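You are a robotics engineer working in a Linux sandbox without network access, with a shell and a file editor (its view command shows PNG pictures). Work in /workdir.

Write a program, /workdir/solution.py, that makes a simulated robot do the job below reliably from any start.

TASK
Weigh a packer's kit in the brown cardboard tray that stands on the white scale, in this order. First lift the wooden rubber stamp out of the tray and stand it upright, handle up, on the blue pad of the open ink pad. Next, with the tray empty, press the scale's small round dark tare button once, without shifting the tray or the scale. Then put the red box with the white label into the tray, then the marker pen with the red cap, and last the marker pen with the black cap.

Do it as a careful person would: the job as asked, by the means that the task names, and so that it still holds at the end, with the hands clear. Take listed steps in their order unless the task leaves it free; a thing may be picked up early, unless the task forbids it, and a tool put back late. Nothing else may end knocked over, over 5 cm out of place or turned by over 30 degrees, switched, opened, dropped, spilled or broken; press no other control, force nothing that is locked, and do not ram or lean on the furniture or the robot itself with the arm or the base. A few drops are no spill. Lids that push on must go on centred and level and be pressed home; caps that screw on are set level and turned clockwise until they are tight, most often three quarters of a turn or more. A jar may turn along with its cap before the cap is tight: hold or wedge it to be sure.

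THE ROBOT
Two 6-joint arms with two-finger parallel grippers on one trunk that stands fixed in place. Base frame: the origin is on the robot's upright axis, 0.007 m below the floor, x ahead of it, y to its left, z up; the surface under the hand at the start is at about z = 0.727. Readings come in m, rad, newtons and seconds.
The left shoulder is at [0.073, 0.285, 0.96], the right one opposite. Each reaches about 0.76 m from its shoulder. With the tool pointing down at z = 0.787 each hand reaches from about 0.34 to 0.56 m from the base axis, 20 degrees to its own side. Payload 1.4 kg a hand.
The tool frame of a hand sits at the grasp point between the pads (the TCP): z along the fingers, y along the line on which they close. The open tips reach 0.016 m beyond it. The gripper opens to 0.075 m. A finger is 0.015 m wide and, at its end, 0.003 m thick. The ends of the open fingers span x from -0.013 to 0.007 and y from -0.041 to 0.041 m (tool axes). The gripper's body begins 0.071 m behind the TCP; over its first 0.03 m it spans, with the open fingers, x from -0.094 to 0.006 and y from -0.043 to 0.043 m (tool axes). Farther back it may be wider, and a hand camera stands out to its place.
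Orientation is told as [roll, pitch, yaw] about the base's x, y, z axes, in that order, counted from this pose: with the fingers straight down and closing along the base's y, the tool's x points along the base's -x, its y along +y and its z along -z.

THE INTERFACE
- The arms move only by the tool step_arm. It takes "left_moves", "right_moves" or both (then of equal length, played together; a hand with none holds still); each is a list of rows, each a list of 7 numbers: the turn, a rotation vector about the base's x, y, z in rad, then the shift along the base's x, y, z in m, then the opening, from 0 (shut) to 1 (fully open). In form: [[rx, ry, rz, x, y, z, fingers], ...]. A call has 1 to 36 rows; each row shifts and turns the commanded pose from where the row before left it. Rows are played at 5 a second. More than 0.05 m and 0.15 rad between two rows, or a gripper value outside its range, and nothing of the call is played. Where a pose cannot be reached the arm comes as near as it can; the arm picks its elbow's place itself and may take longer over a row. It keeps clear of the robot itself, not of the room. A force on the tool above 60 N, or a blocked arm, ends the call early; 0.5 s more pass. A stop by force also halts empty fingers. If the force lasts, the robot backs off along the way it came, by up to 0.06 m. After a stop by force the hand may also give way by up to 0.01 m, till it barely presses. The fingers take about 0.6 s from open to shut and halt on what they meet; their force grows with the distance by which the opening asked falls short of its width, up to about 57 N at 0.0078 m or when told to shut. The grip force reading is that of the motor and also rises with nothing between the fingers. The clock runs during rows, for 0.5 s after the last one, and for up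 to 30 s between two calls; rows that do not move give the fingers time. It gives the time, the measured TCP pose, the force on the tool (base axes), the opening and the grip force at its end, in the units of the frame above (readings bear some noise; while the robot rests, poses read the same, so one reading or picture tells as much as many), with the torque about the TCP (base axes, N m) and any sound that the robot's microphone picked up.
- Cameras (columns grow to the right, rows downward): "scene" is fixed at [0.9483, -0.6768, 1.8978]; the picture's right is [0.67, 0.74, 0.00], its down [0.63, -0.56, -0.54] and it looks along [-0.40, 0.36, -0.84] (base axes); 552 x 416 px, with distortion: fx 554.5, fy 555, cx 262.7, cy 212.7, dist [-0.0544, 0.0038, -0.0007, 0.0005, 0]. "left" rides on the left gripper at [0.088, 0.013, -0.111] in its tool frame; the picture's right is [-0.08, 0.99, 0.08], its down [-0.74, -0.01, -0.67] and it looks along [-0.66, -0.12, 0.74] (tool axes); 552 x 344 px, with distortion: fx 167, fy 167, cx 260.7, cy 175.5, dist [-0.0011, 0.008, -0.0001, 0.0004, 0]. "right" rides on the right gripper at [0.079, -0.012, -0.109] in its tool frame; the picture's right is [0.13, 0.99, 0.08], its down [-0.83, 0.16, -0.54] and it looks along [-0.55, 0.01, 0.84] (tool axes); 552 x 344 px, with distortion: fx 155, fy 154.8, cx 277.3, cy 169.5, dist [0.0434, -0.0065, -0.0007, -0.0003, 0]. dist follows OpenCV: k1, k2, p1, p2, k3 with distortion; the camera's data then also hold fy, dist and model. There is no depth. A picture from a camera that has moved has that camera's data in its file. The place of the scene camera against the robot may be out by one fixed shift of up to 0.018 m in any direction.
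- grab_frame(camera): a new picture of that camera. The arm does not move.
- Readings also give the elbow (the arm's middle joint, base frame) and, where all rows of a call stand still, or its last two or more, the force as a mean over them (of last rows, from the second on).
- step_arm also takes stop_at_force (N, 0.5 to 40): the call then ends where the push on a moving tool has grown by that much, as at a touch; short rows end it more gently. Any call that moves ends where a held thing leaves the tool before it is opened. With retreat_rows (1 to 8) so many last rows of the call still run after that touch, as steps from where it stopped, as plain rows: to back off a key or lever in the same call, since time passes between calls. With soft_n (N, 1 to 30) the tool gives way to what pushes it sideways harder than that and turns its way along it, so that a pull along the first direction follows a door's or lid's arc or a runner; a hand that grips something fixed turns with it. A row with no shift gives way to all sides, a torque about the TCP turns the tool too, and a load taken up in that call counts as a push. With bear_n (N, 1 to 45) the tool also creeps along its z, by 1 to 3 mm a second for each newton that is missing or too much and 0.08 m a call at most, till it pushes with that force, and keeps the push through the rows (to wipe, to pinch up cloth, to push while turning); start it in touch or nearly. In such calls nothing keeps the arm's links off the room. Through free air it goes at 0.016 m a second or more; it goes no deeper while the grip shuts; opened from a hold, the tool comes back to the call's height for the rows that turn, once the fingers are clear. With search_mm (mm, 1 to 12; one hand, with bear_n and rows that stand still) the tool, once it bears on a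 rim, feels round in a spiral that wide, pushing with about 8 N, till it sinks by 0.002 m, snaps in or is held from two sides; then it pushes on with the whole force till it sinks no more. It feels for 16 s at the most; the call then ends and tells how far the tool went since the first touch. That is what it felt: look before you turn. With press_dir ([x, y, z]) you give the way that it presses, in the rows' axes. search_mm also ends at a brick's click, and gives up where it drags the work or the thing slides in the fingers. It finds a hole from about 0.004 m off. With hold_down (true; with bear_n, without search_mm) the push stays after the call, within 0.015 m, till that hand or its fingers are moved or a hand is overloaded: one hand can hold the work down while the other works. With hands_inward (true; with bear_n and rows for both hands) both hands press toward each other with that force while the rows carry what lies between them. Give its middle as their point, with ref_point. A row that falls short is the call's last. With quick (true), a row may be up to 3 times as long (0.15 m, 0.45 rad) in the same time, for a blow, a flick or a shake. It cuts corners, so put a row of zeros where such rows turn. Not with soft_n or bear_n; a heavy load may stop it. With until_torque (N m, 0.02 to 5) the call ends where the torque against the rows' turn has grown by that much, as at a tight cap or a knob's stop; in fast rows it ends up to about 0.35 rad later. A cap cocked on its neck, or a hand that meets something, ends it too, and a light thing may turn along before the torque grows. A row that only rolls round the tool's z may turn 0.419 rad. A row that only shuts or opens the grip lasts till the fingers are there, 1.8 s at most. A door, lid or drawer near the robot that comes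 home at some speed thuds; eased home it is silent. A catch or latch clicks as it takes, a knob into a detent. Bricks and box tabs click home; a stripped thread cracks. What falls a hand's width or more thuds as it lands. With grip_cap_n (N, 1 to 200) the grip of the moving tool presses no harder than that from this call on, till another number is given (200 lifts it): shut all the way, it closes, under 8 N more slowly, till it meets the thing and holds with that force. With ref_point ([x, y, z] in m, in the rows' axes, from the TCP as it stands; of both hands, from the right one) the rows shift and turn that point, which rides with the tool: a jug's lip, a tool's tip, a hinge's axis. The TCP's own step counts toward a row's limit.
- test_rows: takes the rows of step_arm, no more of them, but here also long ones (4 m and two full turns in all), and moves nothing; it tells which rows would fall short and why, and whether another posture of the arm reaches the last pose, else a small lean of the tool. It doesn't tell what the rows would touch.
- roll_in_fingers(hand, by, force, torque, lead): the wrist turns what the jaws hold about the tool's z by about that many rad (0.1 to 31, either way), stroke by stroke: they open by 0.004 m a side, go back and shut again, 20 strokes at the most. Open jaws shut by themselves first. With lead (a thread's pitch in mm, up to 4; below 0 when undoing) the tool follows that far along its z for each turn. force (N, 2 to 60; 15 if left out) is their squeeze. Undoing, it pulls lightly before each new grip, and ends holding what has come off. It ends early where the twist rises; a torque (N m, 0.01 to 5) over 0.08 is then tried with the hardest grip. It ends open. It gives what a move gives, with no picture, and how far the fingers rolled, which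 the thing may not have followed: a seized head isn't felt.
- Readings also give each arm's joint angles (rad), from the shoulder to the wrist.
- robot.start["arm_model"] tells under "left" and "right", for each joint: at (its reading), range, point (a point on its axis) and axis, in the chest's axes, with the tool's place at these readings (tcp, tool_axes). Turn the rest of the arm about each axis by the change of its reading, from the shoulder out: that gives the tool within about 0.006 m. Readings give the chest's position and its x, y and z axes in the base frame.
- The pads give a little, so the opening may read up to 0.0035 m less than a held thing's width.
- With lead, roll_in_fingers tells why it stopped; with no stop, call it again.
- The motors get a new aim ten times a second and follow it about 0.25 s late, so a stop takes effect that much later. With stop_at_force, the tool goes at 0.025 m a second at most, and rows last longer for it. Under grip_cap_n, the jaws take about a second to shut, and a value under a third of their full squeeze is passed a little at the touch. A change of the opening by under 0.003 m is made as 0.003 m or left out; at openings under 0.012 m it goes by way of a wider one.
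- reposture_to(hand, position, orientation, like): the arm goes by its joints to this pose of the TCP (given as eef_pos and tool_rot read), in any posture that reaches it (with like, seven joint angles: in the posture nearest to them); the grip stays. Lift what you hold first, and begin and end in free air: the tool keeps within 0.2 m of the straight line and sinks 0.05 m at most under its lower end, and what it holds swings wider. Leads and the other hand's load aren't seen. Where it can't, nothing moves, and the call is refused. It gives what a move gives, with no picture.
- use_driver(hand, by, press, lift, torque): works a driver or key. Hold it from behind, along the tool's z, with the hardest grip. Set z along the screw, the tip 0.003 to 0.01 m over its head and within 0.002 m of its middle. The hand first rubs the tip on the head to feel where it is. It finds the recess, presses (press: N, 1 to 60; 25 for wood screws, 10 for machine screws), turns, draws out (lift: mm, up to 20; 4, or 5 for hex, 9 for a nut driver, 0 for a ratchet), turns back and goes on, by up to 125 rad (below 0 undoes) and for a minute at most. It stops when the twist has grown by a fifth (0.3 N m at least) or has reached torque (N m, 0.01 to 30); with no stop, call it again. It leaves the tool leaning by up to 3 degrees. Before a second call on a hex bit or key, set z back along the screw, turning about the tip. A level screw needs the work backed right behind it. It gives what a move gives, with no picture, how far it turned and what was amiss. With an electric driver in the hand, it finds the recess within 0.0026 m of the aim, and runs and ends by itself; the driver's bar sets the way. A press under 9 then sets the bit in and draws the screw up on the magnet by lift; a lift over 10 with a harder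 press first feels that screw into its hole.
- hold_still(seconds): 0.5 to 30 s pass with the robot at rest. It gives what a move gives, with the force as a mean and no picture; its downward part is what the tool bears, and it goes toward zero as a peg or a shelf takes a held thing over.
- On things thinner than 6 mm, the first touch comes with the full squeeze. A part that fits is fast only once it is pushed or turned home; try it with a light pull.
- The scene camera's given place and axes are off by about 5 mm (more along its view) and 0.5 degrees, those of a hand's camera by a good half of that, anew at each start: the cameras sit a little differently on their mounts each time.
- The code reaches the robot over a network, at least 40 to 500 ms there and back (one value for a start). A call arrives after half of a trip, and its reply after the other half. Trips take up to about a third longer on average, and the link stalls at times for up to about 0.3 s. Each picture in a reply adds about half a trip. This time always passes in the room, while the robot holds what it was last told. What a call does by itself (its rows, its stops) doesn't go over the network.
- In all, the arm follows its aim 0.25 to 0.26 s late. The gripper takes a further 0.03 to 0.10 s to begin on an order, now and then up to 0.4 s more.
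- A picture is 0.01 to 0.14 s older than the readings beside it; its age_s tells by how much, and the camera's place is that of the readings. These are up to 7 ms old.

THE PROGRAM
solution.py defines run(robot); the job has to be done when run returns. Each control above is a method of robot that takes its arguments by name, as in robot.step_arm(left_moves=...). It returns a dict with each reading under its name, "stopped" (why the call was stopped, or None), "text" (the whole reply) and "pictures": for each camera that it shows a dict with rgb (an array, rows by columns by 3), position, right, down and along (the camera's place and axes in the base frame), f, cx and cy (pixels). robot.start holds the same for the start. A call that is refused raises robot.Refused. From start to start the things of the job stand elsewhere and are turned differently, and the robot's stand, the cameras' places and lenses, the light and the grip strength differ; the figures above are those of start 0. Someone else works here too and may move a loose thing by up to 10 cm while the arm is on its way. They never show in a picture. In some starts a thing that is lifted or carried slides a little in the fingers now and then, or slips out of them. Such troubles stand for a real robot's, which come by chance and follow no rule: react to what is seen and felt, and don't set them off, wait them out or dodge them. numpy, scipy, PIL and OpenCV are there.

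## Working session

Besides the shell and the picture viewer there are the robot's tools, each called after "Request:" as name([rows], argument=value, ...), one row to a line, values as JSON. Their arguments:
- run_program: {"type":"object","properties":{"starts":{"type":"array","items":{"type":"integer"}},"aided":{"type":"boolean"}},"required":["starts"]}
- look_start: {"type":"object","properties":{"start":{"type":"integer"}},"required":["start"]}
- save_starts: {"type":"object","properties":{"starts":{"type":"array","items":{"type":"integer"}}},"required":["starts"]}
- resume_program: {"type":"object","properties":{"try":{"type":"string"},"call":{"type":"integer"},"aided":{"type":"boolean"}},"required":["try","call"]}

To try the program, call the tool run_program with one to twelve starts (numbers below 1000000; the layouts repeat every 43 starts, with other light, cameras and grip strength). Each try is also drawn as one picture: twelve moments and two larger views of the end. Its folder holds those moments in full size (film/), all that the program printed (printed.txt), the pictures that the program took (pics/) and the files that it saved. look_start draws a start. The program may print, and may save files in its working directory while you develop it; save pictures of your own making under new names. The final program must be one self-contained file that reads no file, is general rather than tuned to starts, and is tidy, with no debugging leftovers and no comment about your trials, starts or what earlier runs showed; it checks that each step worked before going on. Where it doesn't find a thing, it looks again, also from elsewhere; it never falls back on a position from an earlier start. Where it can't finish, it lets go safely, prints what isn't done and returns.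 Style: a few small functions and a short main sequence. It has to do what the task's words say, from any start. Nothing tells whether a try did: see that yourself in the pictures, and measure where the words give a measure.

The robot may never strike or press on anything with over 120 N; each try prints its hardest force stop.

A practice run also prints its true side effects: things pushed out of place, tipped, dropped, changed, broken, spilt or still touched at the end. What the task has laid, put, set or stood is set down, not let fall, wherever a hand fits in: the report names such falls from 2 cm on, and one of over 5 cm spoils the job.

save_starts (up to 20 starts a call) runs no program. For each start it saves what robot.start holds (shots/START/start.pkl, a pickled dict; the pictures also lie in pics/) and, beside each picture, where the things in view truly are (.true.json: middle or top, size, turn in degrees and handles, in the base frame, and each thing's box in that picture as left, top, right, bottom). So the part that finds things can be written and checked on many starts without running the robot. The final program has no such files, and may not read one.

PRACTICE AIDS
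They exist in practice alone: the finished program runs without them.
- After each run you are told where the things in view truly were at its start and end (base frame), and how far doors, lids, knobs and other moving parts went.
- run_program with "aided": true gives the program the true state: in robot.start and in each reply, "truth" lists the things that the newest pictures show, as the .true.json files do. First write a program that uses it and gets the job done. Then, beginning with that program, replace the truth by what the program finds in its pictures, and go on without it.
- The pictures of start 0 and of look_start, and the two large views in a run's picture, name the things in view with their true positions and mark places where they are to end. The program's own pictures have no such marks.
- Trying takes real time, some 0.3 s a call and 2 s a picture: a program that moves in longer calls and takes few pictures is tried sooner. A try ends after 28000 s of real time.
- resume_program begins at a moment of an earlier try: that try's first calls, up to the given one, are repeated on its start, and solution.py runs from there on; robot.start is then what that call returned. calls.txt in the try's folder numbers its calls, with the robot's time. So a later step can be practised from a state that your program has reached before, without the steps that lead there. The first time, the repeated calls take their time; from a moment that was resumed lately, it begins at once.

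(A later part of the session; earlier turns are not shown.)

```bash
cd /workdir; cat src/a_geometry.py src/b_shapes.py src/c_view.py
```

```text
"""Weigh a packer's kit: stamp onto the ink pad, tare, then box and pens into the tray."""
from contextlib import suppress
from functools import lru_cache
from itertools import product

import cv2
import numpy as np
from scipy.ndimage import gaussian_filter1d
from scipy.spatial import ConvexHull
from scipy.spatial.transform import Rotation

# ---------------------------------------------------------------- poses (4 x 4, metres)

UP = np.array([0.0, 0.0, 1.0])
FINGERS_DOWN = np.diag([-1.0, 1.0, -1.0, 1.0])


def pose_of(position=(0, 0, 0), axes=np.eye(3)):
    pose = np.eye(4)
    pose[:3, :3], pose[:3, 3] = axes, position
    return pose


def shift(x=0.0, y=0.0, z=0.0):
    return pose_of((x, y, z))


def turn(axes, degrees):
    return pose_of(axes=Rotation.from_euler(axes, degrees, degrees=True).as_matrix())


def inverse(pose):
    return np.linalg.inv(pose)


def carried(pose, points):
    return np.asarray(points) @ pose[:3, :3].T + pose[:3, 3]


def unit(vectors):
    return vectors / (np.linalg.norm(vectors, axis=-1, keepdims=True) + 1e-12)


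def twist_between(start, end):
    """Rotation vector and shift, in base axes, that lead from one pose to the other."""
    spin = Rotation.from_matrix(end[:3, :3] @ start[:3, :3].T).as_rotvec()
    return np.concatenate([spin, end[:3, 3] - start[:3, 3]])


def is_near(pose, other, distance, degrees):
    angle, length = np.linalg.norm(twist_between(pose, other).reshape(2, 3), axis=1)
    return length < distance and angle < np.radians(degrees)


def twisted(poses, twist):
    moved = np.array(poses)
    moved[..., :3, :3] = Rotation.from_rotvec(twist[:3]).as_matrix() @ moved[..., :3, :3]
    moved[..., :3, 3] += twist[3:]
    return moved

# ---------------------------------------------------------------- what the things look like

# Colours as multiples of the table's red, green and blue.
COLOURS = {"table": (1.0, 1.0, 1.0), "white": (1.35, 1.38, 1.26), "dark": (0.35, 0.35, 0.35),
           "red": (1.1, 0.42, 0.43), "blue": (0.35, 0.5, 0.82), "brown": (0.65, 0.5, 0.32),
           "wood": (0.9, 0.7, 0.42), "shaded wood": (0.45, 0.32, 0.19)}
COLOUR_NAMES = list(COLOURS)
PALETTE = np.array(list(COLOURS.values()))


class Part:
    """A convex piece of one colour, given by its corner points in millimetres."""

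    def __init__(self, colour, points, trust=1.0):
        hull = ConvexHull(np.asarray(points, float) / 1000)
        self.colour, self.trust = COLOUR_NAMES.index(colour), trust
        self.points = hull.points[hull.vertices]
        self.planes = np.unique(hull.equations.round(7), axis=0)
        self.facets = hull.points[hull.simplices]


def block(xs, ys, zs):
    return list(product(xs, ys, zs))


def lathe(profile, x=0, y=0, sides=16):
    """Points of an upright round body from its (height, radius) pairs."""
    angles = np.arange(sides) * 2 * np.pi / sides
    return np.array([(x + r * np.cos(a), y + r * np.sin(a), z) for z, r in profile for a in angles])


def pen_parts(colour):
    """A marker along x: its plug, barrel, cap and the cap's clip."""
    pieces = [(colour, [(-67.5, 8), (-60, 8)], 1.0), ("white", [(-60, 8.5), (18, 8.5)], 0.5),
              (colour, [(18, 9.25), (63, 9.3), (67.3, 7)], 0.7)]
    return [*(Part(shade, lathe(profile)[:, [2, 0, 1]], trust) for shade, profile, trust in pieces),
            Part(colour, block((22, 62), (-10.5, -8), (-3, 0)), 0.15)]


def finger_parts(side):
    """One finger in tool axes, with its gripping face at y = 0."""
    sections = [(12.8, -4.5, -0.6, 2.0), (-13.3, -27, 0.1, 6.4), (-50, -59, 2.5, 21.5), (-68, -90, 2, 26)]
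    rings = [block((back, 8), (side * inner, side * outer), (z,)) for z, back, inner, outer in sections]
    return [Part("dark", a + b, trust) for a, b, trust in zip(rings, rings[1:], (1, 1, 0))]


SHAPES = {
    "scale": [Part("white", np.vstack([lathe([(-6, 20), (0, 20)], x, y, 24)
                                       for x in (-65, 65) for y in (-64, 116)]), 0.4),
              Part("dark", lathe([(0, 9), (1.5, 9)], -56, 112))],
    "tray": [Part("brown", block(xs, ys, zs)) for xs, ys, zs in [
        ((-75, 75), (-65, 65), (0, 3)),
        ((-75, -72), (-65, 65), (0, 50)), ((72, 75), (-65, 65), (0, 50)),
        ((-75, 75), (-65, -62), (0, 50)), ((-75, 75), (62, 65), (0, 50))]],
    "stamp": [Part("shaded wood", block((-29, 29), (-13, 13), (-39, -36)), 0),
              Part("shaded wood", block((-30.5, 30.5), (-14.5, 14.5), (-36, -23.1)), 0.15),
              Part("wood", block((-30.5, 30.5), (-14.5, 14.5), (-23.2, -23)), 0.5),
              Part("shaded wood", lathe([(-23, 7.5), (10, 9)]), 0.1),
              Part("wood", lathe([(23 + 16.3 * np.sin(a), 16.3 * np.cos(a)) for a in np.linspace(-1.1, 1.4, 7)]), 0.3)],
    "ink pad": [Part("dark", block((-55, 55), (-36, 36), (-14, -0.2)), 0.3),
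                Part("dark", block((-55, 55), (36, 108.5), (-14, -7)), 0.3),
                Part("blue", block((-50.3, 50.3), (-31.4, 31.4), (-1, 0)))],
    "box": [Part("red", block((-35, 35), (-60, 60), (-17.5, 16.9))),
            Part("white", block((-35, 35), (-60, 14.7), (16.8, 17)))],
    "red pen": pen_parts("red"),
    "black pen": pen_parts("dark"),
    "finger +": finger_parts(1),
    "finger -": finger_parts(-1),
    "palm": [Part("dark", block((-94, 8), (-50, 50), (-150, -60)), 0)],
    "trunk": [Part("dark", block((-100, 160), (-440, 440), (-400, -75)), 0)],
    "table": [Part("table", block((-2000, 2000), (-2000, 2000), (-500, 0)), 0)],
}

TO_CARRY = ("stamp", "box", "red pen", "black pen")


def without(things, name):
    return {other: pose for other, pose in things.items() if other != name}


@lru_cache
def skin(name):
    """Points spread over a thing's edges and faces."""
    facets = np.vstack([part.facets for part in SHAPES[name]])
    points = np.linspace(facets, np.roll(facets, 1, 1), 30).reshape(-1, 3)
    return points[np.unique((points / 0.006).round(), axis=0, return_index=True)[1]]


def core(name, pose):
    """Some hundred points well inside a thing's outline."""
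    return carried(pose, 0.6 * skin(name)[::len(skin(name)) // 150 + 1])


def hand_skin(gap):
    """Points along the edges of the fingers, the gripper's body and the hand camera, in tool axes."""
    wide = max(500 * gap + 28, 50)
    corners = [[(x, y * wide, -62) for x, y in ((10, -1), (10, 1), (-110, 1), (-110, -1), (10, -1), (-110, 1))],
               [(60, -40, -110), (104, -40, -86), (104, 40, -86), (60, 40, -110)],
               [(104, -40, -86), (108, -40, -125), (108, 40, -125), (104, 40, -86)]]
    for side, share in product((1, -1), np.linspace(0, 1, 4)):
        corners.append([(8 - share * broad, side * (500 * gap + thick), z)
                        for z, broad, thick in ((16, 15, 3.5), (-13, 43, 8), (-50, 76, 23), (-62, 103, 27))])
    return np.vstack([np.linspace(a, b, int(np.linalg.norm(np.subtract(a, b)) / 4) + 2)
                      for line in corners for a, b in zip(line, line[1:])]) / 1000


def clearance(points, things):
    """The least distance from the points to the things, up to 5 cm; below zero where they overlap."""
    least = 0.05
    for name, pose in things.items():
        local = carried(inverse(pose), points)
        for part in SHAPES[name]:
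            near = local[np.maximum(part.points.min(0) - local, local - part.points.max(0)).max(1) < least]
            least = (near @ part.planes[:, :3].T + part.planes[:, 3]).max(1).min(initial=least)
    return least

# ---------------------------------------------------------------- seeing


def first_hits(eye, directions, things):
    """Distance and colour of the nearest of the things along each ray."""
    depth, colour = np.full(len(directions), np.inf), np.zeros(len(directions), int)
    for name, pose in things.items():
        origin, local = carried(inverse(pose), eye), directions @ pose[:3, :3]
        for part in SHAPES[name]:
            middle = part.points.mean(0)
            radius = np.linalg.norm(part.points - middle, axis=1).max()
            near = np.flatnonzero(local @ (middle - origin) >=
                                  np.sqrt(max(np.sum((middle - origin) ** 2) - radius ** 2, 0)))
            slope = local[near] @ part.planes[:, :3].T + 1e-12
            reach = -(part.planes[:, :3] @ origin + part.planes[:, 3]) / slope
            enter = np.where(slope < 0, reach, 0).max(1)
            hit = (enter < np.where(slope > 0, reach, np.inf).min(1)) & (enter < depth[near])
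            depth[near[hit]], colour[near[hit]] = enter[hit], part.colour
    return depth, colour


class View:
    """A picture with its lens; its pose is the camera's, and is improved by fitting."""

    def __init__(self, picture):
        axes = np.column_stack([picture["right"], picture["down"], picture["along"]])
        self.pose = pose_of(picture["position"], Rotation.from_matrix(axes).as_matrix())
        self.focal = np.array([picture["f"], picture.get("fy", picture["f"])])
        self.centre = np.array([picture["cx"], picture["cy"]])
        k1, k2, p1, p2, k3 = picture.get("dist", np.zeros(5))
        self.radial, self.tangential = np.poly1d([k3, k2, k1, 1]), np.array([p2, p1])
        radii = np.linspace(0, 2.3, 100)
        self.widest = radii[np.argmax(radii * self.radial(radii ** 2))]  # beyond it the lens model folds back
        self.image = np.asarray(picture["rgb"], np.float32)

    @property
    def eye(self):
        return self.pose[:3, 3]

    def project(self, points):
        local = carried(inverse(self.pose), points)
        flat = local[..., :2] / np.maximum(local[..., 2:], 1e-4)
        square = np.minimum(np.sum(flat ** 2, -1, keepdims=True), self.widest ** 2)
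        scale = self.radial(square) + np.clip(2 * flat @ self.tangential, -0.1, 0.1)[..., None]
        return (flat * scale + self.tangential * square) * self.focal + self.centre

    def shows(self, pixels):
        return ((pixels > 2) & (pixels < np.array(self.image.shape[1::-1]) - 3)).all(-1)

    def colours(self, pixels):
        return cv2.remap(self.image, pixels.astype(np.float32), None, cv2.INTER_LINEAR,
                         borderMode=cv2.BORDER_REPLICATE)

    def balance(self, middle, things):
        """Scale the colours so that the bare table round a point reads (1, 1, 1)."""
        points = level_grid(middle, 0.3, 0.01).reshape(-1, 3)
        pixels = self.project(points)
        bare = self.shows(pixels) & np.isinf(first_hits(self.eye, unit(points - self.eye), things)[0])
        samples = self.colours(pixels[None, bare])[0] if bare.sum() > 50 else self.image.reshape(-1, 3)
        light = samples.sum(1)
        self.image = self.image / np.median(samples[light >= 0.55 * np.percentile(light, 80)], axis=0)


def level_grid(middle, reach, cell):
    steps = np.arange(-round(reach / cell), round(reach / cell) + 1) * cell
    x, y = np.meshgrid(steps, steps)
    return middle + np.dstack([x, y, 0 * x])


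def part_outline(view, corners):
    """Points spread along a convex part's silhouette, with the outward direction at each."""
    local = carried(inverse(view.pose), corners)
    flat = (local[:, :2] / np.maximum(local[:, 2:], 0.005) * view.focal).astype(np.float32)
    ring = cv2.convexHull(flat, returnPoints=False)[:, 0]
    ring = np.append(ring, ring[0])
    travelled = np.append(0, np.cumsum(np.linalg.norm(np.diff(flat[ring], axis=0), axis=1).clip(0, 300)))
    marks = np.arange(1, travelled[-1], 2.5)
    edge = np.searchsorted(travelled, marks) - 1
    start, along = corners[ring[edge]], np.diff(corners[ring], axis=0)[edge]
    points = start + along * ((marks - travelled[edge]) / np.diff(travelled)[edge])[:, None]
    outward = unit(np.cross(along, points - view.eye))
    return points, outward * np.sign(np.sum(outward * (points - corners.mean(0)), 1))[:, None]


def visible_edges(view, name, things):
    """A thing's unhidden colour borders: points, outward directions, inner and outer colours, trust."""
    outlines = [part_outline(view, carried(things[name], part.points)) for part in SHAPES[name]]
    points, outward = (np.vstack(column) for column in zip(*outlines))
    trust = np.repeat([part.trust for part in SHAPES[name]], [len(p) for p, _ in outlines])
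    distance = np.linalg.norm(points - view.eye, axis=1)
    pixel = outward * distance[:, None] / view.focal[0]
    probes = np.vstack([points + step * pixel for step in (-2, -0.3, 0.3, 2)])
    depth, colour = (a.reshape(4, -1) for a in first_hits(view.eye, unit(probes - view.eye), things))
    keep = ((colour[0] == colour[1]) & (colour[1] != colour[2]) & (colour[2] == colour[3])
            & (depth[2] > distance - 0.004) & (trust > 0) & view.shows(view.project(points)))
    return points[keep], outward[keep], PALETTE[colour[1, keep]], PALETTE[colour[2, keep]], trust[keep]


def hue(colours):
    """How much redder than green, and how much greener than blue, balanced colours are."""
    tint = -np.diff(np.log(colours + 0.02), axis=-1)
    return tint / np.maximum(np.linalg.norm(tint, axis=-1, keepdims=True) / 0.7, 1)


def edge_misses(view, name, things, reach):
    """How many pixels outward each border is really seen, and pixels per metre of its motion."""
    points, outward, inner, outer, trust = visible_edges(view, name, things)
    if not len(points):
        return points, outward, trust, trust
    pixels = view.project(points)
    along = unit(view.project(points + 1e-4 * unit(np.cross(outward, points - view.eye))) - pixels)
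    moved = (view.project(points + 1e-4 * outward) - pixels) / 1e-4
    across = moved - along * np.sum(moved * along, 1, keepdims=True)
    steps = np.arange(-reach - 3, reach + 3.1, 0.5)
    profile = view.colours(pixels[:, None] + steps[:, None] * unit(across)[:, None])
    contrast = inner - outer
    key = contrast - 0.85 * contrast.mean(1, keepdims=True)  # shade changes brightness, not hue
    level = np.einsum("nsc,nc->ns", profile, key / np.sum(key * contrast, 1, keepdims=True))
    fall = -gaussian_filter1d(level, 1.5, order=1, mode="nearest")
    wrong_hue = sum(np.sum((np.roll(hue(profile), side, 1) - hue(colour)[:, None]) ** 2, -1)
                    for side, colour in ((4, inner), (-4, outer)))
    likely = np.minimum(1.5 * np.exp(-wrong_hue / 0.15), 1)
    rows = np.arange(len(points))
    best = np.argmax((np.tanh(fall / 0.2) * likely * np.exp(-0.5 * (steps / reach) ** 2))[:, 4:-4], 1) + 4
    for _ in range(2):
        best += np.argmax([fall[rows, best + k] for k in (-1, 0, 1)], 0) - 1
    before, peak, after = (fall[rows, best + k] for k in (-1, 0, 1))
    miss = steps[best] + np.clip(0.25 * (after - before) / (2 * peak - before - after + 1e-9), -0.5, 0.5)
    light = np.clip(profile[rows, best].sum(1) / (inner + outer).sum(1) * 2.5, 0.4, 1)
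    sharp = np.clip(peak / (0.06 * light) - 0.2, 0, 1) * (peak >= np.maximum(before, after))
    weight = trust * likely[rows, best] * sharp
    return points, outward * np.linalg.norm(across, axis=1, keepdims=True), miss, weight
```

```bash
cd /workdir; cat src/d_find.py src/e_kin.py src/f_hand.py
```

```text
def displaced(things, groups, twists):
    """The things after each group has moved by its twist, and each group's motion."""
    moved, motions = dict(things), []
    for (names, frame, _), twist in zip(groups, twists.reshape(-1, 6)):
        motions.append(frame @ twisted(np.eye(4), twist) @ inverse(frame))
        moved.update({name: motions[-1] @ moved[name] for name in names})
    return moved, motions


def fit(view, things, groups, reaches, start=()):
    """Move groups of things until their borders match the picture, searching so many pixels wide in each round.

    Each group is (names, frame, spread): how far, in degrees and millimetres along the frame's
    axes, it may plausibly have moved. The last groups begin with the motions in start.
    """
    stiffness = np.ravel([np.multiply(spread, [np.pi / 180] * 3 + [1e-3] * 3) for *_, spread in groups]) ** -2
    start = [np.eye(4)] * (len(groups) - len(start)) + list(start)
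    twists = np.ravel([twist_between(np.eye(4), inverse(frame) @ motion @ frame)
                       for (_, frame, _), motion in zip(groups, start)])
    members = [name for name in things if any(name in names for names, *_ in groups)]
    for reach in reaches:
        moved, rows = displaced(things, groups, twists)[0], []
        for name in members:
            points, gain, miss, weight = edge_misses(view, name, moved, reach)
            slopes = [np.hstack([np.cross(points - frame[:3, 3], gain) @ frame[:3, :3], gain @ frame[:3, :3]])
                      * (name in names) for names, frame, _ in groups]
            rows.append((np.hstack(slopes), miss, weight))
        slope, miss, weight = (np.concatenate(column) for column in zip(*rows))
        step = np.zeros(len(twists))
        for _ in range(5):
            weighted = slope.T * weight / (1 + (4 * (miss - slope @ step) / reach) ** 2)
            step = np.linalg.solve(weighted @ slope + np.diag(stiffness), weighted @ miss - stiffness * twists)
        twists += step
    return displaced(things, groups, twists)


def ramp(value, zero, one):
    return np.clip((value - zero) / (one - zero), 0, 1)


def presence(view, name, things):
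    """From 0 to 1: whether a thing should make a difference to the picture, and its colours show there."""
    points = core(name, things[name])
    points = points[view.shows(view.project(points))]
    if not len(points):
        return 0.0
    (depth, colour), (other_depth, other_colour) = (
        first_hits(view.eye, unit(points - view.eye), group) for group in ({name: things[name]}, without(things, name)))
    colour *= (depth < other_depth) & (colour != other_colour)
    hues = hue(view.colours(view.project(points)[None])[0])
    wrong = np.sum((hues - hue(PALETTE[colour])) ** 2, 1)
    worst = max((np.percentile(wrong[colour == index], 15)  # glare may bleach most of a part
                 for index in range(1, len(PALETTE)) if np.sum(colour == index) > 8), default=0)
    return ramp(np.mean(colour > 0), 0.1, 0.35) * ramp(worst, 0.3, 0.12)


def agreement(view, name, things):
    """The share of a thing's borders that the picture bears out; low if it is mostly hidden."""
    shown, whole = (visible_edges(view, name, group)[-1] for group in (things, {name: things[name]}))
    _, _, miss, weight = edge_misses(view, name, things, 3)
    share = np.sum(weight * (abs(miss) < 1.3)) / max(shown.sum(), 0.45 * whole.sum(), 1)
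    return share * len(shown) / (len(shown) + 4) * (presence(view, name, things) if name in TO_CARRY else 1)


def likeness(colours):
    """For each named colour, a map from 0 to 1 of how much the balanced pixels look like it."""
    (warm, yellow), light = np.moveaxis(hue(colours), -1, 0), np.log(colours.mean(-1) + 0.02)
    neutral = ramp(np.maximum(abs(warm), abs(yellow - 0.05)), 0.3, 0.15)
    brown = ramp(warm, 0.08, 0.16) * ramp(warm, 0.65, 0.5) * ramp(yellow, 0.15, 0.27)
    near_brown = cv2.GaussianBlur(brown, None, 6)
    above_brown = light - cv2.GaussianBlur(light * brown, None, 6) / (near_brown + 1e-3)
    bright = np.maximum(ramp(light + 2 * yellow, -0.1, 0.4), ramp(near_brown, 0.1, 0.2) * ramp(above_brown, 0.2, 0.6))
    return {"white": neutral * bright,
            "dark": neutral * (1 - bright) * ramp(light, -0.25, -0.65),
            "red": ramp(warm, 0.35, 0.6) * ramp(yellow, 0.5, 0.3),
            "blue": ramp(yellow, -0.15, -0.3) * ramp(warm, 0, -0.15),
            "brown": brown,
            "wood": brown * ramp(above_brown, -0.1, 0.2),
            "shaded wood": brown * ramp(above_brown, 0.2, -0.1)}


def search(view, name, start, others, reach, turns, cell=0.0025):
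    """Slide and turn a thing level about a starting pose; gives the best match's score and pose."""
    middle = start[:3, 3]
    corners = carried(start, np.vstack([part.points for part in SHAPES[name]])) - view.eye
    shadow = corners * ((middle - view.eye)[2] / np.minimum(corners[:, 2:], -0.01)) + view.eye
    size = min(np.linalg.norm(shadow - middle, axis=1).max() + 0.02, 0.2)
    ground, patch = level_grid(middle, reach + size, cell), level_grid(middle, size, cell)
    pixels, rays = view.project(ground), (ground - view.eye).reshape(-1, 3)
    unhidden = first_hits(view.eye, unit(rays), others)[0] * unit(rays)[:, 2] < corners[:, 2].max() + 0.002
    seen = view.shows(pixels) & unhidden.reshape(ground.shape[:2])
    evidence = {colour: np.float32((like - 0.4) * seen) for colour, like in likeness(view.colours(pixels)).items()}
    rays, best = unit(patch - view.eye).reshape(-1, 3), (-1.0, start)
    for angle in turns:
        pose = twisted(start, np.array([0, 0, np.radians(angle), 0, 0, 0]))
        drawing = first_hits(view.eye, rays, {name: pose})[1].reshape(patch.shape[:2])
        scores, weights = [], []
        for colour in np.unique(drawing[drawing > 0]):
            inside = np.float32(drawing == colour)
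            rim = cv2.dilate(inside, np.ones((7, 7))) - inside
            kernel = inside / inside.sum() - rim / max(rim.sum(), 1)
            scores.append(cv2.matchTemplate(evidence[COLOUR_NAMES[colour]], kernel, cv2.TM_CCORR))
            weights.append(inside.sum() ** 0.25)
        if scores:
            score = np.average(scores, axis=0, weights=weights)
            _, top, _, cells = cv2.minMaxLoc(score)
            if top > best[0]:
                best = top, shift(*(np.array(cells) - (len(score) - 1) / 2) * cell) @ pose
    return best


# ---------------------------------------------------------------- the arm's geometry


class Linkage:
    """One arm: a swivel, three pitch joints in an upright plane, a side joint and a roll."""

    def __init__(self, model, chest):
        points, at = np.array(model["point"]) + chest, model["at"]
        tool = pose_of(np.array(model["tcp"]) + chest, np.array(model["tool_axes"]).T)
        self.origin = np.append(points[0, :2], points[1, 2])
        self.shoulder = np.linalg.norm(points[1] - self.origin)
        wrist = points[6] + tool[:3, 2] * ((points[5] - points[6]) @ tool[:3, 2])
        self.wrist = carried(inverse(tool), wrist)
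        links = np.diff([points[1], points[3], points[4], wrist], axis=0)
        self.lengths = np.linalg.norm(links, axis=1)
        self.crook = at[3] - np.arccos(unit(links[0]) @ unit(links[1]))
        self.limits = np.delete(model["range"], 2, axis=0)  # the third joint is rigid

    def posture(self, tools):
        """For each tool pose: its four attitude angles, the room (rad) to the joints' ends, and the joints."""
        across, fingers = tools[..., :3, 1], tools[..., :3, 2]
        wrist = tools[..., :3, 3] + tools[..., :3, :3] @ self.wrist - self.origin
        outward = unit(wrist * [1, 1, 0])
        normal = np.cross(UP, outward)
        swivel = np.arctan2(outward[..., 1], outward[..., 0])
        pitch = np.arctan2(np.sum(fingers * outward, -1), -fingers[..., 2])
        side = np.arcsin(np.sum(fingers * normal, -1).clip(-1, 1))
        roll = np.arctan2(-np.sum(tools[..., :3, 0] * normal, -1), np.sum(across * normal, -1))
        upper, fore, last = self.lengths
        far = np.sum(wrist * outward, -1) - self.shoulder - last * np.sin(pitch)
        high = wrist[..., 2] + last * np.cos(pitch)
        stretch = (far ** 2 + high ** 2 - upper ** 2 - fore ** 2) / (2 * upper * fore)
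        bend = np.arccos(stretch.clip(-1, 1))
        lean = np.arctan2(far, high) - np.arctan2(fore * np.sin(bend), upper + fore * np.cos(bend))
        elbow = bend + self.crook
        joints = np.stack([swivel, lean, elbow, np.pi - pitch - lean - elbow, np.pi / 2 + side, roll], -1)
        room = np.minimum(joints - self.limits[:, 0], self.limits[:, 1] - joints).min(-1)
        room = np.min([room, 1.5 * (0.995 - stretch), 1.9 - abs(swivel), 1.3 - abs(side), 3 * (far - 0.1)], axis=0)
        return np.stack([swivel, pitch, side, roll], -1), room, joints


def attitude(swivel, pitch, side, roll):
    return turn("ZYX", (swivel, -pitch, side)) @ turn("z", roll) @ FINGERS_DOWN



# ---------------------------------------------------------------- moving a hand

FULL_GAP = 0.075
PLAY = np.radians([0.17, 0.65, 0.25, 0.12, 0.2, 0.17])  # how far each joint trails its command
LEANS = np.array([turn("xy", lean) for lean in sorted(product(range(-14, 15, 2), repeat=2), key=np.linalg.norm)])
TOUCH = 7.0  # newtons upward that the joints' friction does not explain


class Trouble(Exception):
    """A step did not go as it should."""


class Hand:
    """One hand. Its true pose is the motors' reading plus an error that its camera measures."""

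    def __init__(self, robot, side):
        self.robot, self.side = robot, side
        self.arm = Linkage(robot.start["arm_model"][side], robot.start["chest position"])
        self.error, self.wound, self.opening = np.zeros(6), np.zeros(6), 1.0
        self.load = {}  # what it holds, with its pose in tool axes
        self.held_gap, self.heard = 0.0, ""
        self.read(robot.start)
        self.mount = self.given_mount = inverse(self.motors) @ View(robot.start["pictures"][side]).pose

    def read(self, reply):
        position, angles, self.gap, self.force = (
            reply[f"{self.side}_{key}"] for key in ("eef_pos", "tool_rot", "finger_gap", "force"))
        self.motors = shift(*position) @ turn("xyz", np.degrees(angles)) @ FINGERS_DOWN
        self.heard += str(reply.get("heard") or "")

    @property
    def pose(self):
        return twisted(self.motors, self.error)

    def posture(self, tools):
        return self.arm.posture(twisted(tools, -self.error))

    def within_reach(self, pose):
        """The pose, leant about the TCP as little as the arm's reach demands."""
        leant = LEANS @ pose
        leant[:, :3, 3] = pose[:3, 3]
        return leant[np.argmax(np.minimum(self.posture(leant)[1], 0.04))]

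    def path(self, start, end):
        """Poses along a straight line, turning the way that keeps the wrist within its range."""
        ends = np.array([start, end])
        ends = np.hstack([ends[:, :3, 3], np.degrees(self.arm.posture(ends)[0])])
        span = abs(ends[1] - ends[0])
        count = int(max(np.linalg.norm(span[:3]) / 0.02, span[3:].sum() / 6)) + 2
        return [self.within_reach(shift(*point[:3]) @ attitude(*point[3:])) for point in np.linspace(*ends, count)]

    def parts(self):
        """All that rides with the hand, in base axes."""
        local = {"finger +": shift(y=self.gap / 2), "finger -": shift(y=-self.gap / 2), "palm": np.eye(4), **self.load}
        return {name: self.pose @ pose for name, pose in local.items()}

    def take_up_play(self, motors, twist):
        """Lengthen a step by what friction swallows in the joints that it reverses."""
        joints = self.arm.posture(np.array([motors, *(twisted(motors, 1e-4 * nudge) for nudge in np.eye(6))]))[2]
        gearing = (joints[1:] - joints[0]).T / 1e-4
        change = gearing @ twist
        extra = np.clip(np.sign(change) * PLAY - self.wound, -2 * abs(change), 2 * abs(change))
        self.wound = np.clip(self.wound + change + extra, -PLAY, PLAY)
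        return twist + np.linalg.pinv(gearing, 1e-3) @ extra

    def play(self, twists, **options):
        """Play small steps and come to rest."""
        rows, motors = [], self.motors
        for twist in np.array([*twists, np.zeros(6)]):
            row = self.take_up_play(motors, twist)
            row /= max(np.linalg.norm(row[:3]) / 0.149, np.linalg.norm(row[3:]) / 0.049, 1)
            rows.append([*row.tolist(), self.opening])
            motors = twisted(motors, twist)
        for first in range(0, len(rows), 36):
            reply = self.robot.step_arm(**{f"{self.side}_moves": rows[first:first + 36]}, **options)
            self.read(reply)
            if reply["stopped"] or self.load and self.gap < self.held_gap - 0.006:
                raise Trouble(reply["stopped"] or "the load is slipping out of the fingers")
            if any("out of reach" in key for key in reply):
                break

    def follow(self, poses):
        self.play([twist_between(a, b) for a, b in zip([self.pose, *poses], poses)])

    def step(self, twist, **options):
        count = int(max(np.linalg.norm(twist[:3]) / 0.07, np.linalg.norm(twist[3:]) / 0.01)) + 1
        self.play([np.divide(twist, count)] * count, **options)

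    def creep(self, goal, tolerance=0.0015, leeway=0.0015):
        """Close in on a pose, within a tolerance sideways and a leeway in height; end at a touch below."""
        for _ in range(9):
            miss = twist_between(self.pose, self.within_reach(goal))
            arrived = np.linalg.norm(miss[:5] * (0.06, 0.06, 0.06, 1, 1)) < tolerance and abs(miss[5]) < leeway
            if arrived or miss[5] < 0 and self.force[2] > TOUCH:
                break
            miss[5] = max(miss[5], min(0.6 * miss[5], -4 * leeway))
            self.step(miss)

    def set_fingers(self, gap, sink=0.0, **options):
        self.opening = min(gap / FULL_GAP, 1.0)
        self.play([(0, 0, 0, 0, 0, -sink / 4)] * 4, **options)
        self.wait_for_fingers()

    def wait_for_fingers(self):
        for _ in range(10):
            gap = self.gap
            self.read(self.robot.hold_still(seconds=0.5))
            if abs(self.gap - gap) < 0.0005:
                break
```

```bash
cd /workdir; cat src/g_bench.py src/h_plan.py
```

```text
# ---------------------------------------------------------------- keeping track of the things

# How far a fit may move things: degrees about x, y, z and millimetres along them.
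CAMERA = (3, 3, 4, 12, 12, 12)
SCENE = (0.5, 0.5, 4, 12, 12, 12)
LENS = (0.17, 0.17, 0.17, 2.5, 2.5, 2.5)
STILL = (0.01, 0.01, 2, 3, 3, 0.01)
SLID = (0.01, 0.01, 10, 20, 20, 0.01)
LOOSE = (10, 10, 10, 20, 20, 15)
GRIPPED = (3, 15, 3, 10, 1.5, 10)

# The poses in which a thing can rest on a level surface, the usual one first.
RESTS = {"tray": [shift(z=0.018)], "scale": [shift(z=0.018)], "ink pad": [shift(z=0.014)],
         "box": [shift(z=0.0175), shift(z=0.0175) @ turn("y", 180),
                 shift(z=0.035) @ turn("y", 90), shift(z=0.035) @ turn("y", -90)],
         "red pen": [shift(z=0.009)], "black pen": [shift(z=0.009)],
         "stamp": [shift(z=0.039), shift(z=0.015) @ turn("x", 88), shift(z=0.023) @ turn("y", 106)]}
TRAY_FLOOR = 0.004
SEEN, CLEARLY_SEEN = 0.45, 0.8  # share of a thing's borders that must show for it to count as seen


def level_frame(pose):
    return shift(*pose[:3, 3])


def firm(things):
    """The things that do not roll aside."""
    return {name: pose for name, pose in things.items() if "pen" not in name}


def has_room(name, pose, things):
    return name not in TO_CARRY or clearance(core(name, shift(z=0.004) @ pose), without(firm(things), name)) > 0


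def locate(view, name, start, others, reach):
    rough = search(view, name, start, others, reach, range(0, 360, 15), 0.004)[1]
    return search(view, name, rough, others, 0.02, range(0, 360, 10))[1]


def surface_under(spot, things, table):
    """The point on which a thing would come to lie at a spot."""
    sky = np.append(spot[:2], table + 1)
    rays = unit(level_grid(-UP, 0.005, 0.005).reshape(-1, 3))
    return sky - UP * min(np.median(first_hits(sky, rays, firm(things))[0]), 1)


def settled(name, pose, things, table):
    """The pose in which a thing comes to rest if it is let go, and does not tumble."""
    rest = max(RESTS[name], key=lambda rest: rest[2, :3] @ pose[2, :3])
    (a, b), (c, d) = (pose @ inverse(rest))[:2, :2]
    return shift(*surface_under(pose[:3, 3], things, table)) @ turn("z", np.degrees(np.arctan2(c - b, a + d))) @ rest


def comb(view, name, things, others, table):
    """Search patch by patch round a thing's last place, on whatever surface is there; gives the best poses."""
    spots = [surface_under(spot, without(things, name), table)
             for spot in level_grid(things[name][:3, 3], 0.06, 0.03).reshape(-1, 3)]
    found = [search(view, name, shift(*spot) @ rest, others, 0.018, range(0, 360, 12), 0.003)
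             for spot, rest in product(spots, RESTS[name])]
    return [pose for _, pose in sorted(found, key=lambda match: -match[0]) if has_room(name, pose, things)][:8]


def rolled_apart(things, name):
    """Where the pens lie after the black one was let go on the red one: side by side, either way round."""
    red, black = things.get("red pen"), things.get("black pen")
    if name != "black pen" or np.linalg.norm((black - red)[:2, 3]) > 0.03:
        return []
    aside = 0.0095 * np.cross(UP, black[:3, 0])
    return [{name: shift(*offset) @ black, "red pen": pose_of(black[:3, 3] - offset, red[:3, :3])}
            for offset in (aside, -aside)]


def refit_load(view, hand, name, things):
    """Where a held thing is, allowing that it may have slid or swung in the fingers."""
    believed, score = hand.parts()[name], agreement(view, name, things)
    choices = [(SEEN, believed), (score, things[name])]
    for swing, slide in product(range(-80, 81, 20), (0, -0.012, 0.012)) if score < 0.6 else ():
        guess = hand.pose @ turn("y", swing) @ shift(slide, 0, 0.003) @ hand.load[name]
        moved = fit(view, {**things, name: guess}, [([name], hand.pose, GRIPPED)], (16, 10, 6, 4, 3, 2))[0]
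        if clearance(carried(hand.pose, hand_skin(0)), {name: moved[name]}) < -0.002:  # still between the fingers
            choices.append((agreement(view, name, moved) - 0.1, moved[name]))
    return max(choices, key=lambda choice: choice[0])[1]


class Bench:
    """The robot's hands and what it believes about the things in front of it."""

    def __init__(self, robot):
        self.robot = robot
        self.hands = [Hand(robot, side) for side in ("left", "right")]
        self.active = self.hands[0]
        self.table = 0.72  # only fixes the scale of the first picture; the hands measure their height over it
        self.things, self.handled, self.tried_grasps = {}, set(), []

    def obstacles(self, hand, name=None):
        return {**without(self.things, name), "table": shift(z=self.table - 0.005),
                "trunk": shift(*(self.robot.start["chest position"] + hand.error[3:]))}

    def view(self, hand=None):
        camera = hand.side if hand else "scene"
        view = View(self.robot.grab_frame(camera=camera)["pictures"][camera])
        if hand:
            hand.motors = view.pose @ inverse(hand.given_mount)
            view.pose = hand.pose @ hand.mount
        middle = view.eye + view.pose[:3, 2] * (self.table - view.eye[2]) / min(view.pose[2, 2], -0.7)
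        if self.things:
            middle[:2] = np.mean([pose[:2, 3] for pose in self.things.values()], 0)
        view.balance(np.array([*middle[:2], self.table]), {**self.things, **(hand.parts() if hand else {})})
        return view, middle

    def survey(self):
        """Find all things afresh with the scene camera; gives the names of those in doubt."""
        self.things = things = {}
        view, middle = self.view()
        for name in ("tray", "ink pad", "box", "red pen", "black pen"):
            things[name] = locate(view, name, shift(0.45, middle[1], self.table) @ RESTS[name][0], things, 0.6)
            things = fit(view, things, [([name], level_frame(things[name]), SLID)], (4, 3, 2))[0]
        tray = things["tray"]
        things = max((fit(view, {**things, "scale": tray @ turn("z", yaw)}, [(["scale"], tray, SLID)], (4, 3, 2))[0]
                      for yaw in (0, 180)), key=lambda guess: agreement(view, "scale", guess))
        along_view = pose_of(tray[:3, 3], Rotation.align_vectors([unit(tray[:3, 3] - view.eye)], [UP])[0].as_matrix())
        groups = [([name], level_frame(pose), SLID) for name, pose in things.items()]
        things, motions = fit(view, things, groups + [(list(things), along_view, (0.01,) * 5 + (50,))], (3, 2, 2))
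        self.table += motions[-1][2, 3]
        self.known_top = ConvexHull([pose[:2, 3] for pose in things.values()]).equations
        self.things = {**things, "stamp": things["tray"] @ shift(z=TRAY_FLOOR) @ RESTS["stamp"][0]}
        return [name for name in things if agreement(view, name, self.things) < 0.5]

    def match(self, view, hand, name, guess, offset):
        """Fit the camera to a picture and then each thing a little, from a guess at both.

        Gives the fit's merit, each thing's agreement, the things as the camera would have them,
        and the motion of the whole room that stands for the camera's error.
        """
        things = {**self.things, **guess}
        everything = {**things, **(hand.parts() if hand else {})}
        groups = [([held], hand.pose, GRIPPED) for held in hand.load] if hand else []
        groups += [(list(things), level_frame(hand.pose if hand else things["tray"]), CAMERA if hand else SCENE)]
        rough = fit(view, everything, groups, (20, 12, 8) if hand else (8,), [offset])[1]
        raised = carried(shift(z=0.006) @ things[name], skin(name))
        leaning = name in self.handled and clearance(raised, without(things, name)) < 0.005
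        spreads = {**dict.fromkeys(things, STILL), name: LOOSE if leaning and hand else SLID}
        groups = [([other], level_frame(things[other]), spread) for other, spread in spreads.items()] + groups
        moved, (*_, motion) = fit(view, everything, groups, (10, 6, 4, 3, 2, 2) if hand else (5, 3, 2, 2), rough)
        scores = {other: agreement(view, other, moved) for other in moved}
        scores["tray"] += 0.4 * max(scores["scale"] - scores["tray"], 0)  # the scale vouches for its tray
        scores[name] *= has_room(name, moved[name], {other: moved[other] for other in things})
        scores[name] *= 1 if is_near(moved[name], motion @ self.things[name], 0.025, 25) else 0.8
        merit = sum(np.square(list(scores.values()))) + scores[name] - np.sum((motion[:2, 2] / 0.2) ** 2)
        return merit, {**scores, **dict.fromkeys(guess, scores[name])}, moved, motion

    def adopt_best(self, view, hand, name, guesses, offsets):
        """Try guesses until one fits well, and take over what the best shows; gives the thing's agreement."""
        results = []
        for guess, offset in product(guesses, offsets):
            results.append(self.match(view, hand, name, guess, offset))
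            if results[-1][1][name] > CLEARLY_SEEN:
                break
        _, scores, moved, motion = max(results, key=lambda result: result[0])
        seen = {other: inverse(motion) @ moved[other] for other in self.things if scores[other] > SEEN}
        if hand:
            hand.load = {held: inverse(hand.pose) @ refit_load(view, hand, held, moved) for held in hand.load}
            if hand.gap > FULL_GAP - 0.002:
                lens = fit(view, moved, [(list(hand.parts()), view.pose, LENS)], (8, 5, 3, 2, 2))[1][0]
                hand.mount = inverse(lens @ hand.pose) @ view.pose
        if seen:
            self.things.update(seen)
            view.pose = inverse(motion) @ view.pose
        if hand:
            hand.error = twist_between(hand.motors, view.pose @ inverse(hand.mount))
        return scores[name]

    def look(self, hand, name, reach=0.13):
        """Update the things from a new picture (no hand: the scene's); True if it shows the named one."""
        view, was = self.view(hand)[0], self.things[name]
        offsets = [shift(x, y) for x, y in ((0, 0), (0.018, 0), (-0.018, 0), (0, 0.018), (0, -0.018))]
        score = self.adopt_best(view, hand, name, [{}, *rolled_apart(self.things, name)], offsets)
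        others = {**without(self.things, name), **(hand.parts() if hand else {})}
        if score < (SEEN if name in ("tray", "scale") else CLEARLY_SEEN):
            rests = RESTS[name] if name in self.handled else RESTS[name][:1]
            found = [locate(view, name, shift(*was[:2, 3], self.table) @ rest, others, reach) for rest in rests]
            if score < SEEN and name in TO_CARRY:
                found += comb(view, name, self.things, others, self.table)
            score = self.adopt_best(view, hand, name, [{}, *({name: pose} for pose in found)], offsets[:1])
        return score > SEEN

    def see(self, hand, name):
        if not self.look(hand, name):
            raise Trouble(f"the {hand.side} hand's camera does not show the {name}")


# ---------------------------------------------------------------- choosing grips, places and ways

HOVER = 0.06


def grips(name):
    """The ways to hold a thing, each as (cost, tool pose in the thing's axes)."""
    if name == "stamp":
        return [(abs(pitch) / 30 + 3 * (depth < 0),
                 shift(z=0.0235) @ turn("ZY", (yaw, pitch)) @ FINGERS_DOWN @ shift(max(depth, 0), 0, depth))
                for yaw, pitch, depth in product(range(0, 360, 15), range(-70, 71, 10), (0.004, -0.005))]
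    if name == "box":
        return [(abs(pitch) / 15, turn("YZ", (face, yaw)) @ shift(z=height - 0.013) @ on_tips(pitch))
                for face, height in ((0, 0.0175), (180, 0.0175), (90, 0.03), (-90, 0.03))
                for yaw, pitch in product((90, -90), range(-25, 36, 5))]
    depths = {side: min((8 - 11 * abs(np.sin(np.radians(side)))) / np.cos(np.radians(side)), 7) / 1000
              for side in (0, 12, -12, 24, -24, 34, -34, 42, -42)}  # the table stops the lower finger
    return [(abs(pitch) / 20 + (side / 14) ** 2 + abs(along) / 0.02,
             shift(x=along) @ turn("ZX", (yaw, side)) @ shift(z=-depths[side]) @ on_tips(pitch))
            for along, yaw, side, pitch in product((0, -0.02, 0.02, -0.045, 0.045), (0, 180), depths, range(-20, 41, 10))]


def on_tips(pitch):
    """The hand pitched toward its camera side, with the lowest corner of its tips at height zero."""
    return turn("y", -pitch) @ FINGERS_DOWN @ shift(-0.007 * np.sign(pitch), 0, -0.016)


def viewpoints(bench, name):
    """Tool poses, as (cost, pose), from which a hand's camera looks down on a thing."""
    middle, points = bench.things[name][:3, 3], core(name, bench.things[name])
    stances = np.array([turn("ZXY", angles) @ FINGERS_DOWN
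                        for angles in product(range(-120, 121, 30), range(-45, 46, 15), range(-45, 16, 15))])
    choices = []
    for eye in level_grid(middle + 0.24 * UP, 0.16, 0.04).reshape(-1, 3):
        depth = first_hits(eye, unit(points - eye), without(bench.things, name))[0]
        hidden = np.mean(depth < np.linalg.norm(points - eye, axis=1))
        x, y, z = (unit(middle - eye) @ stances[:, :3, :3]).T
        off_centre = (np.arctan2(x, z) / 0.25 + 1) ** 2 + (np.arcsin(y) / 0.7) ** 2
        choices += [(8 * hidden + 10 * np.linalg.norm((eye - middle)[:2]) + 2 * off,
                     shift(*eye) @ stance @ shift(*-bench.active.mount[:3, 3]))
                    for off, stance in zip(off_centre, stances) if off < 1]
    return choices


def strain(hand, tools):
    """How awkward each tool pose is; infinite where it, or the way up from it, is out of reach."""
    angles, room, _ = hand.posture(np.stack([tools, shift(z=HOVER) @ tools]))
    room = room.min(0)
    return np.where(room > 0.03, 0.3 / (abs(room) + 0.05), np.inf) + angles[0] ** 2 @ (0.5, 0.5, 1, 0.1)


def options(hand, costs, tools, points, obstacles, margin=0.0009):
    """The tool poses that are in reach and leave the points clear, as (cost, index), cheapest first."""
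    costs = np.add(costs, strain(hand, tools))
    for index in np.argsort(costs)[:np.isfinite(costs).sum()]:
        if clearance(carried(tools[index], points), obstacles) > margin:
            yield costs[index], index


def best_pose(bench, name, choices, gap):
    """The hand and the pose, of several (cost, pose) at a thing, that go together best."""
    costs, tools = (np.array(column) for column in zip(*choices))
    offers = [(*next(options(hand, costs, tools, hand_skin(gap), bench.obstacles(hand, name), 0.015), (np.inf, 0)), hand)
              for hand in bench.hands]
    cost, index, hand = min(offers, key=lambda offer: offer[0])
    if np.isinf(cost):
        raise Trouble(f"no hand reaches the {name}")
    return hand, tools[index]


OPEN_GAP = {"stamp": FULL_GAP, "box": FULL_GAP, "red pen": 0.042, "black pen": 0.042}
NARROW_GAP = {"stamp": 0.048, "box": FULL_GAP, "red pen": 0.028, "black pen": 0.028}
RELEASE_GAP = {"stamp": 0.055, "box": FULL_GAP, "red pen": 0.023, "black pen": 0.023}


def best_release(bench, hand, name, hold, places):
    """The cost and the tool pose of the best way to set a held thing on one of the places."""
    if not places:
        return np.inf, None
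    tools = np.array([pose for _, pose in places]) @ hold
    turning = np.linalg.norm(tools[:, :3, :3] - hand.pose[:3, :3], axis=(1, 2)) * bool(hand.load)
    cost, index = next(options(hand, [cost for cost, _ in places] + turning, tools, hand_skin(RELEASE_GAP[name]),
                               bench.obstacles(hand, name)), (np.inf, 0))
    return cost, tools[index]


def best_grip(bench, name, places):
    """The hand and hold that best serve to pick a thing up for one of the places, if there are any."""
    costs, holds = (np.array(column) for column in zip(*grips(name)))
    tools = bench.things[name] @ holds
    for tried in bench.tried_grasps:  # a second attempt should differ from the first
        costs = costs + np.exp(-np.sum(((tools - tried) * (2, 2, 2, 50)) ** 2, axis=(1, 2)))
    least, best = np.inf, None
    for hand in bench.hands:
        for cost, index in options(hand, costs, tools, hand_skin(NARROW_GAP[name]), bench.obstacles(hand, name)):
            if cost > least:
                break
            cost += best_release(bench, hand, name, holds[index], places)[0]
            if cost < least:
                least, best = cost, (hand, holds[index])
    return best


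def route(bench, hand, goal):
    """The lowest way up, across and down to a pose that stays in reach and clear of all things."""
    points = np.vstack([hand_skin(hand.gap), *(carried(hold, skin(name)) for name, hold in hand.load.items())])
    obstacles = bench.obstacles(hand)
    trunk = {"trunk": shift(x=-0.012) @ obstacles.pop("trunk")}
    for rise, drop in sorted(product(np.arange(0, 0.21, 0.025), repeat=2), key=sum):
        first, last = shift(z=rise) @ hand.pose, shift(z=drop) @ goal
        across = hand.path(first, last)
        if hand.posture(across[1:])[1].min() > 0 and all(
                clearance(carried(pose, points), obstacles) > 0.009 + 0.012 * (0 < index < len(across) - 1)
                and clearance(carried(pose, points), trunk) > 0 for index, pose in enumerate(across)):
            return [*hand.path(hand.pose, first), *across, *hand.path(last, goal)]
    raise Trouble(f"there is no clear way for the {hand.side} hand")


def places_on_pad(bench, name):
    """The stamp upright on the blue pad, about lengthwise."""
    return [(abs(askew) / 15, bench.things["ink pad"] @ turn("z", yaw + askew) @ RESTS[name][0])
            for yaw, askew in product((0, 180), range(-20, 21, 5))]


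def places_by_wall(bench, name):
    """The box lengthwise in the tray, a finger's thickness from one wall."""
    return [(abs(tilt) / 3 + (15 - aside) / 3,
             bench.things["tray"] @ shift(0, side * aside / 1000, TRAY_FLOOR + 0.004 + abs(tilt) * 0.0006)
             @ turn("XZ", (tilt, yaw)) @ rest)
            for side, yaw, aside, tilt in product((1, -1), (90, -90), (15, 12, 9), (0, -5, 5, -10, 10))
            for rest in RESTS[name]]


def places_beside_box(bench, name):
    """A pen lengthwise in the lane between the box and the tray's wall, the lower the better."""
    floor = bench.things["tray"] @ shift(z=TRAY_FLOOR) @ RESTS[name][0]
    box = carried(inverse(floor) @ bench.things["box"], skin("box"))[:, 1]
    lane = np.clip((box.max() + 0.0615 if box.mean() < 0 else box.min() - 0.0615) / 2, -0.046, 0.046)
    places = [((height / 12) ** 2 + abs(aside) / 5 + abs(tilt) / 6,
               floor @ shift(0, lane + aside / 1000, height / 1000) @ turn("y", tilt))
              for height, aside, tilt in product(range(6, 40, 3), (0, -3, 3), (0, -8, 8, -16, 16))]
    return [(cost + abs(roll) / 10, pose @ turn("ZX", (yaw, roll))) for cost, pose in places
            if clearance(carried(pose, skin(name)), without(bench.things, name)) > 0
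            for yaw, roll in product((0, 180), (0, -12, 12, -24, 24))]


def places_on_table(bench, name):
    """Free spots among the things, from where a thing can be taken again with a better grip."""
    now = {**bench.things, **bench.active.parts()}[name][:3, 3]
    spots = level_grid(np.append(now[:2], bench.table), 0.4, 0.03).reshape(-1, 3)
    spots = spots[(spots[:, :2] @ bench.known_top[:, :2].T + bench.known_top[:, 2]).max(1) < 0.01]
    stands = np.array([shift(*spot) @ turn("z", yaw) for spot, yaw in product(spots, range(0, 360, 30))])
    tools = stands[:, None] @ [turn("z", yaw) @ on_tips(0) for yaw in (0, 90, 180, 270)]
    costs = np.min([np.sort(strain(hand, tools))[:, 1] + 5 * np.linalg.norm(bench.things["tray"][:3, 3] - hand.arm.origin)
                    for hand in bench.hands], 0) + 5 * np.linalg.norm(stands[:, :3, 3] - now, axis=1)
    return [(cost + 8 * (rest is not RESTS[name][0]), stand @ rest)
            for cost, stand in zip(costs, stands) if np.isfinite(cost) for rest in RESTS[name]
            if clearance(carried(stand @ rest, skin(name)), without(bench.things, name)) > 0.03]
```

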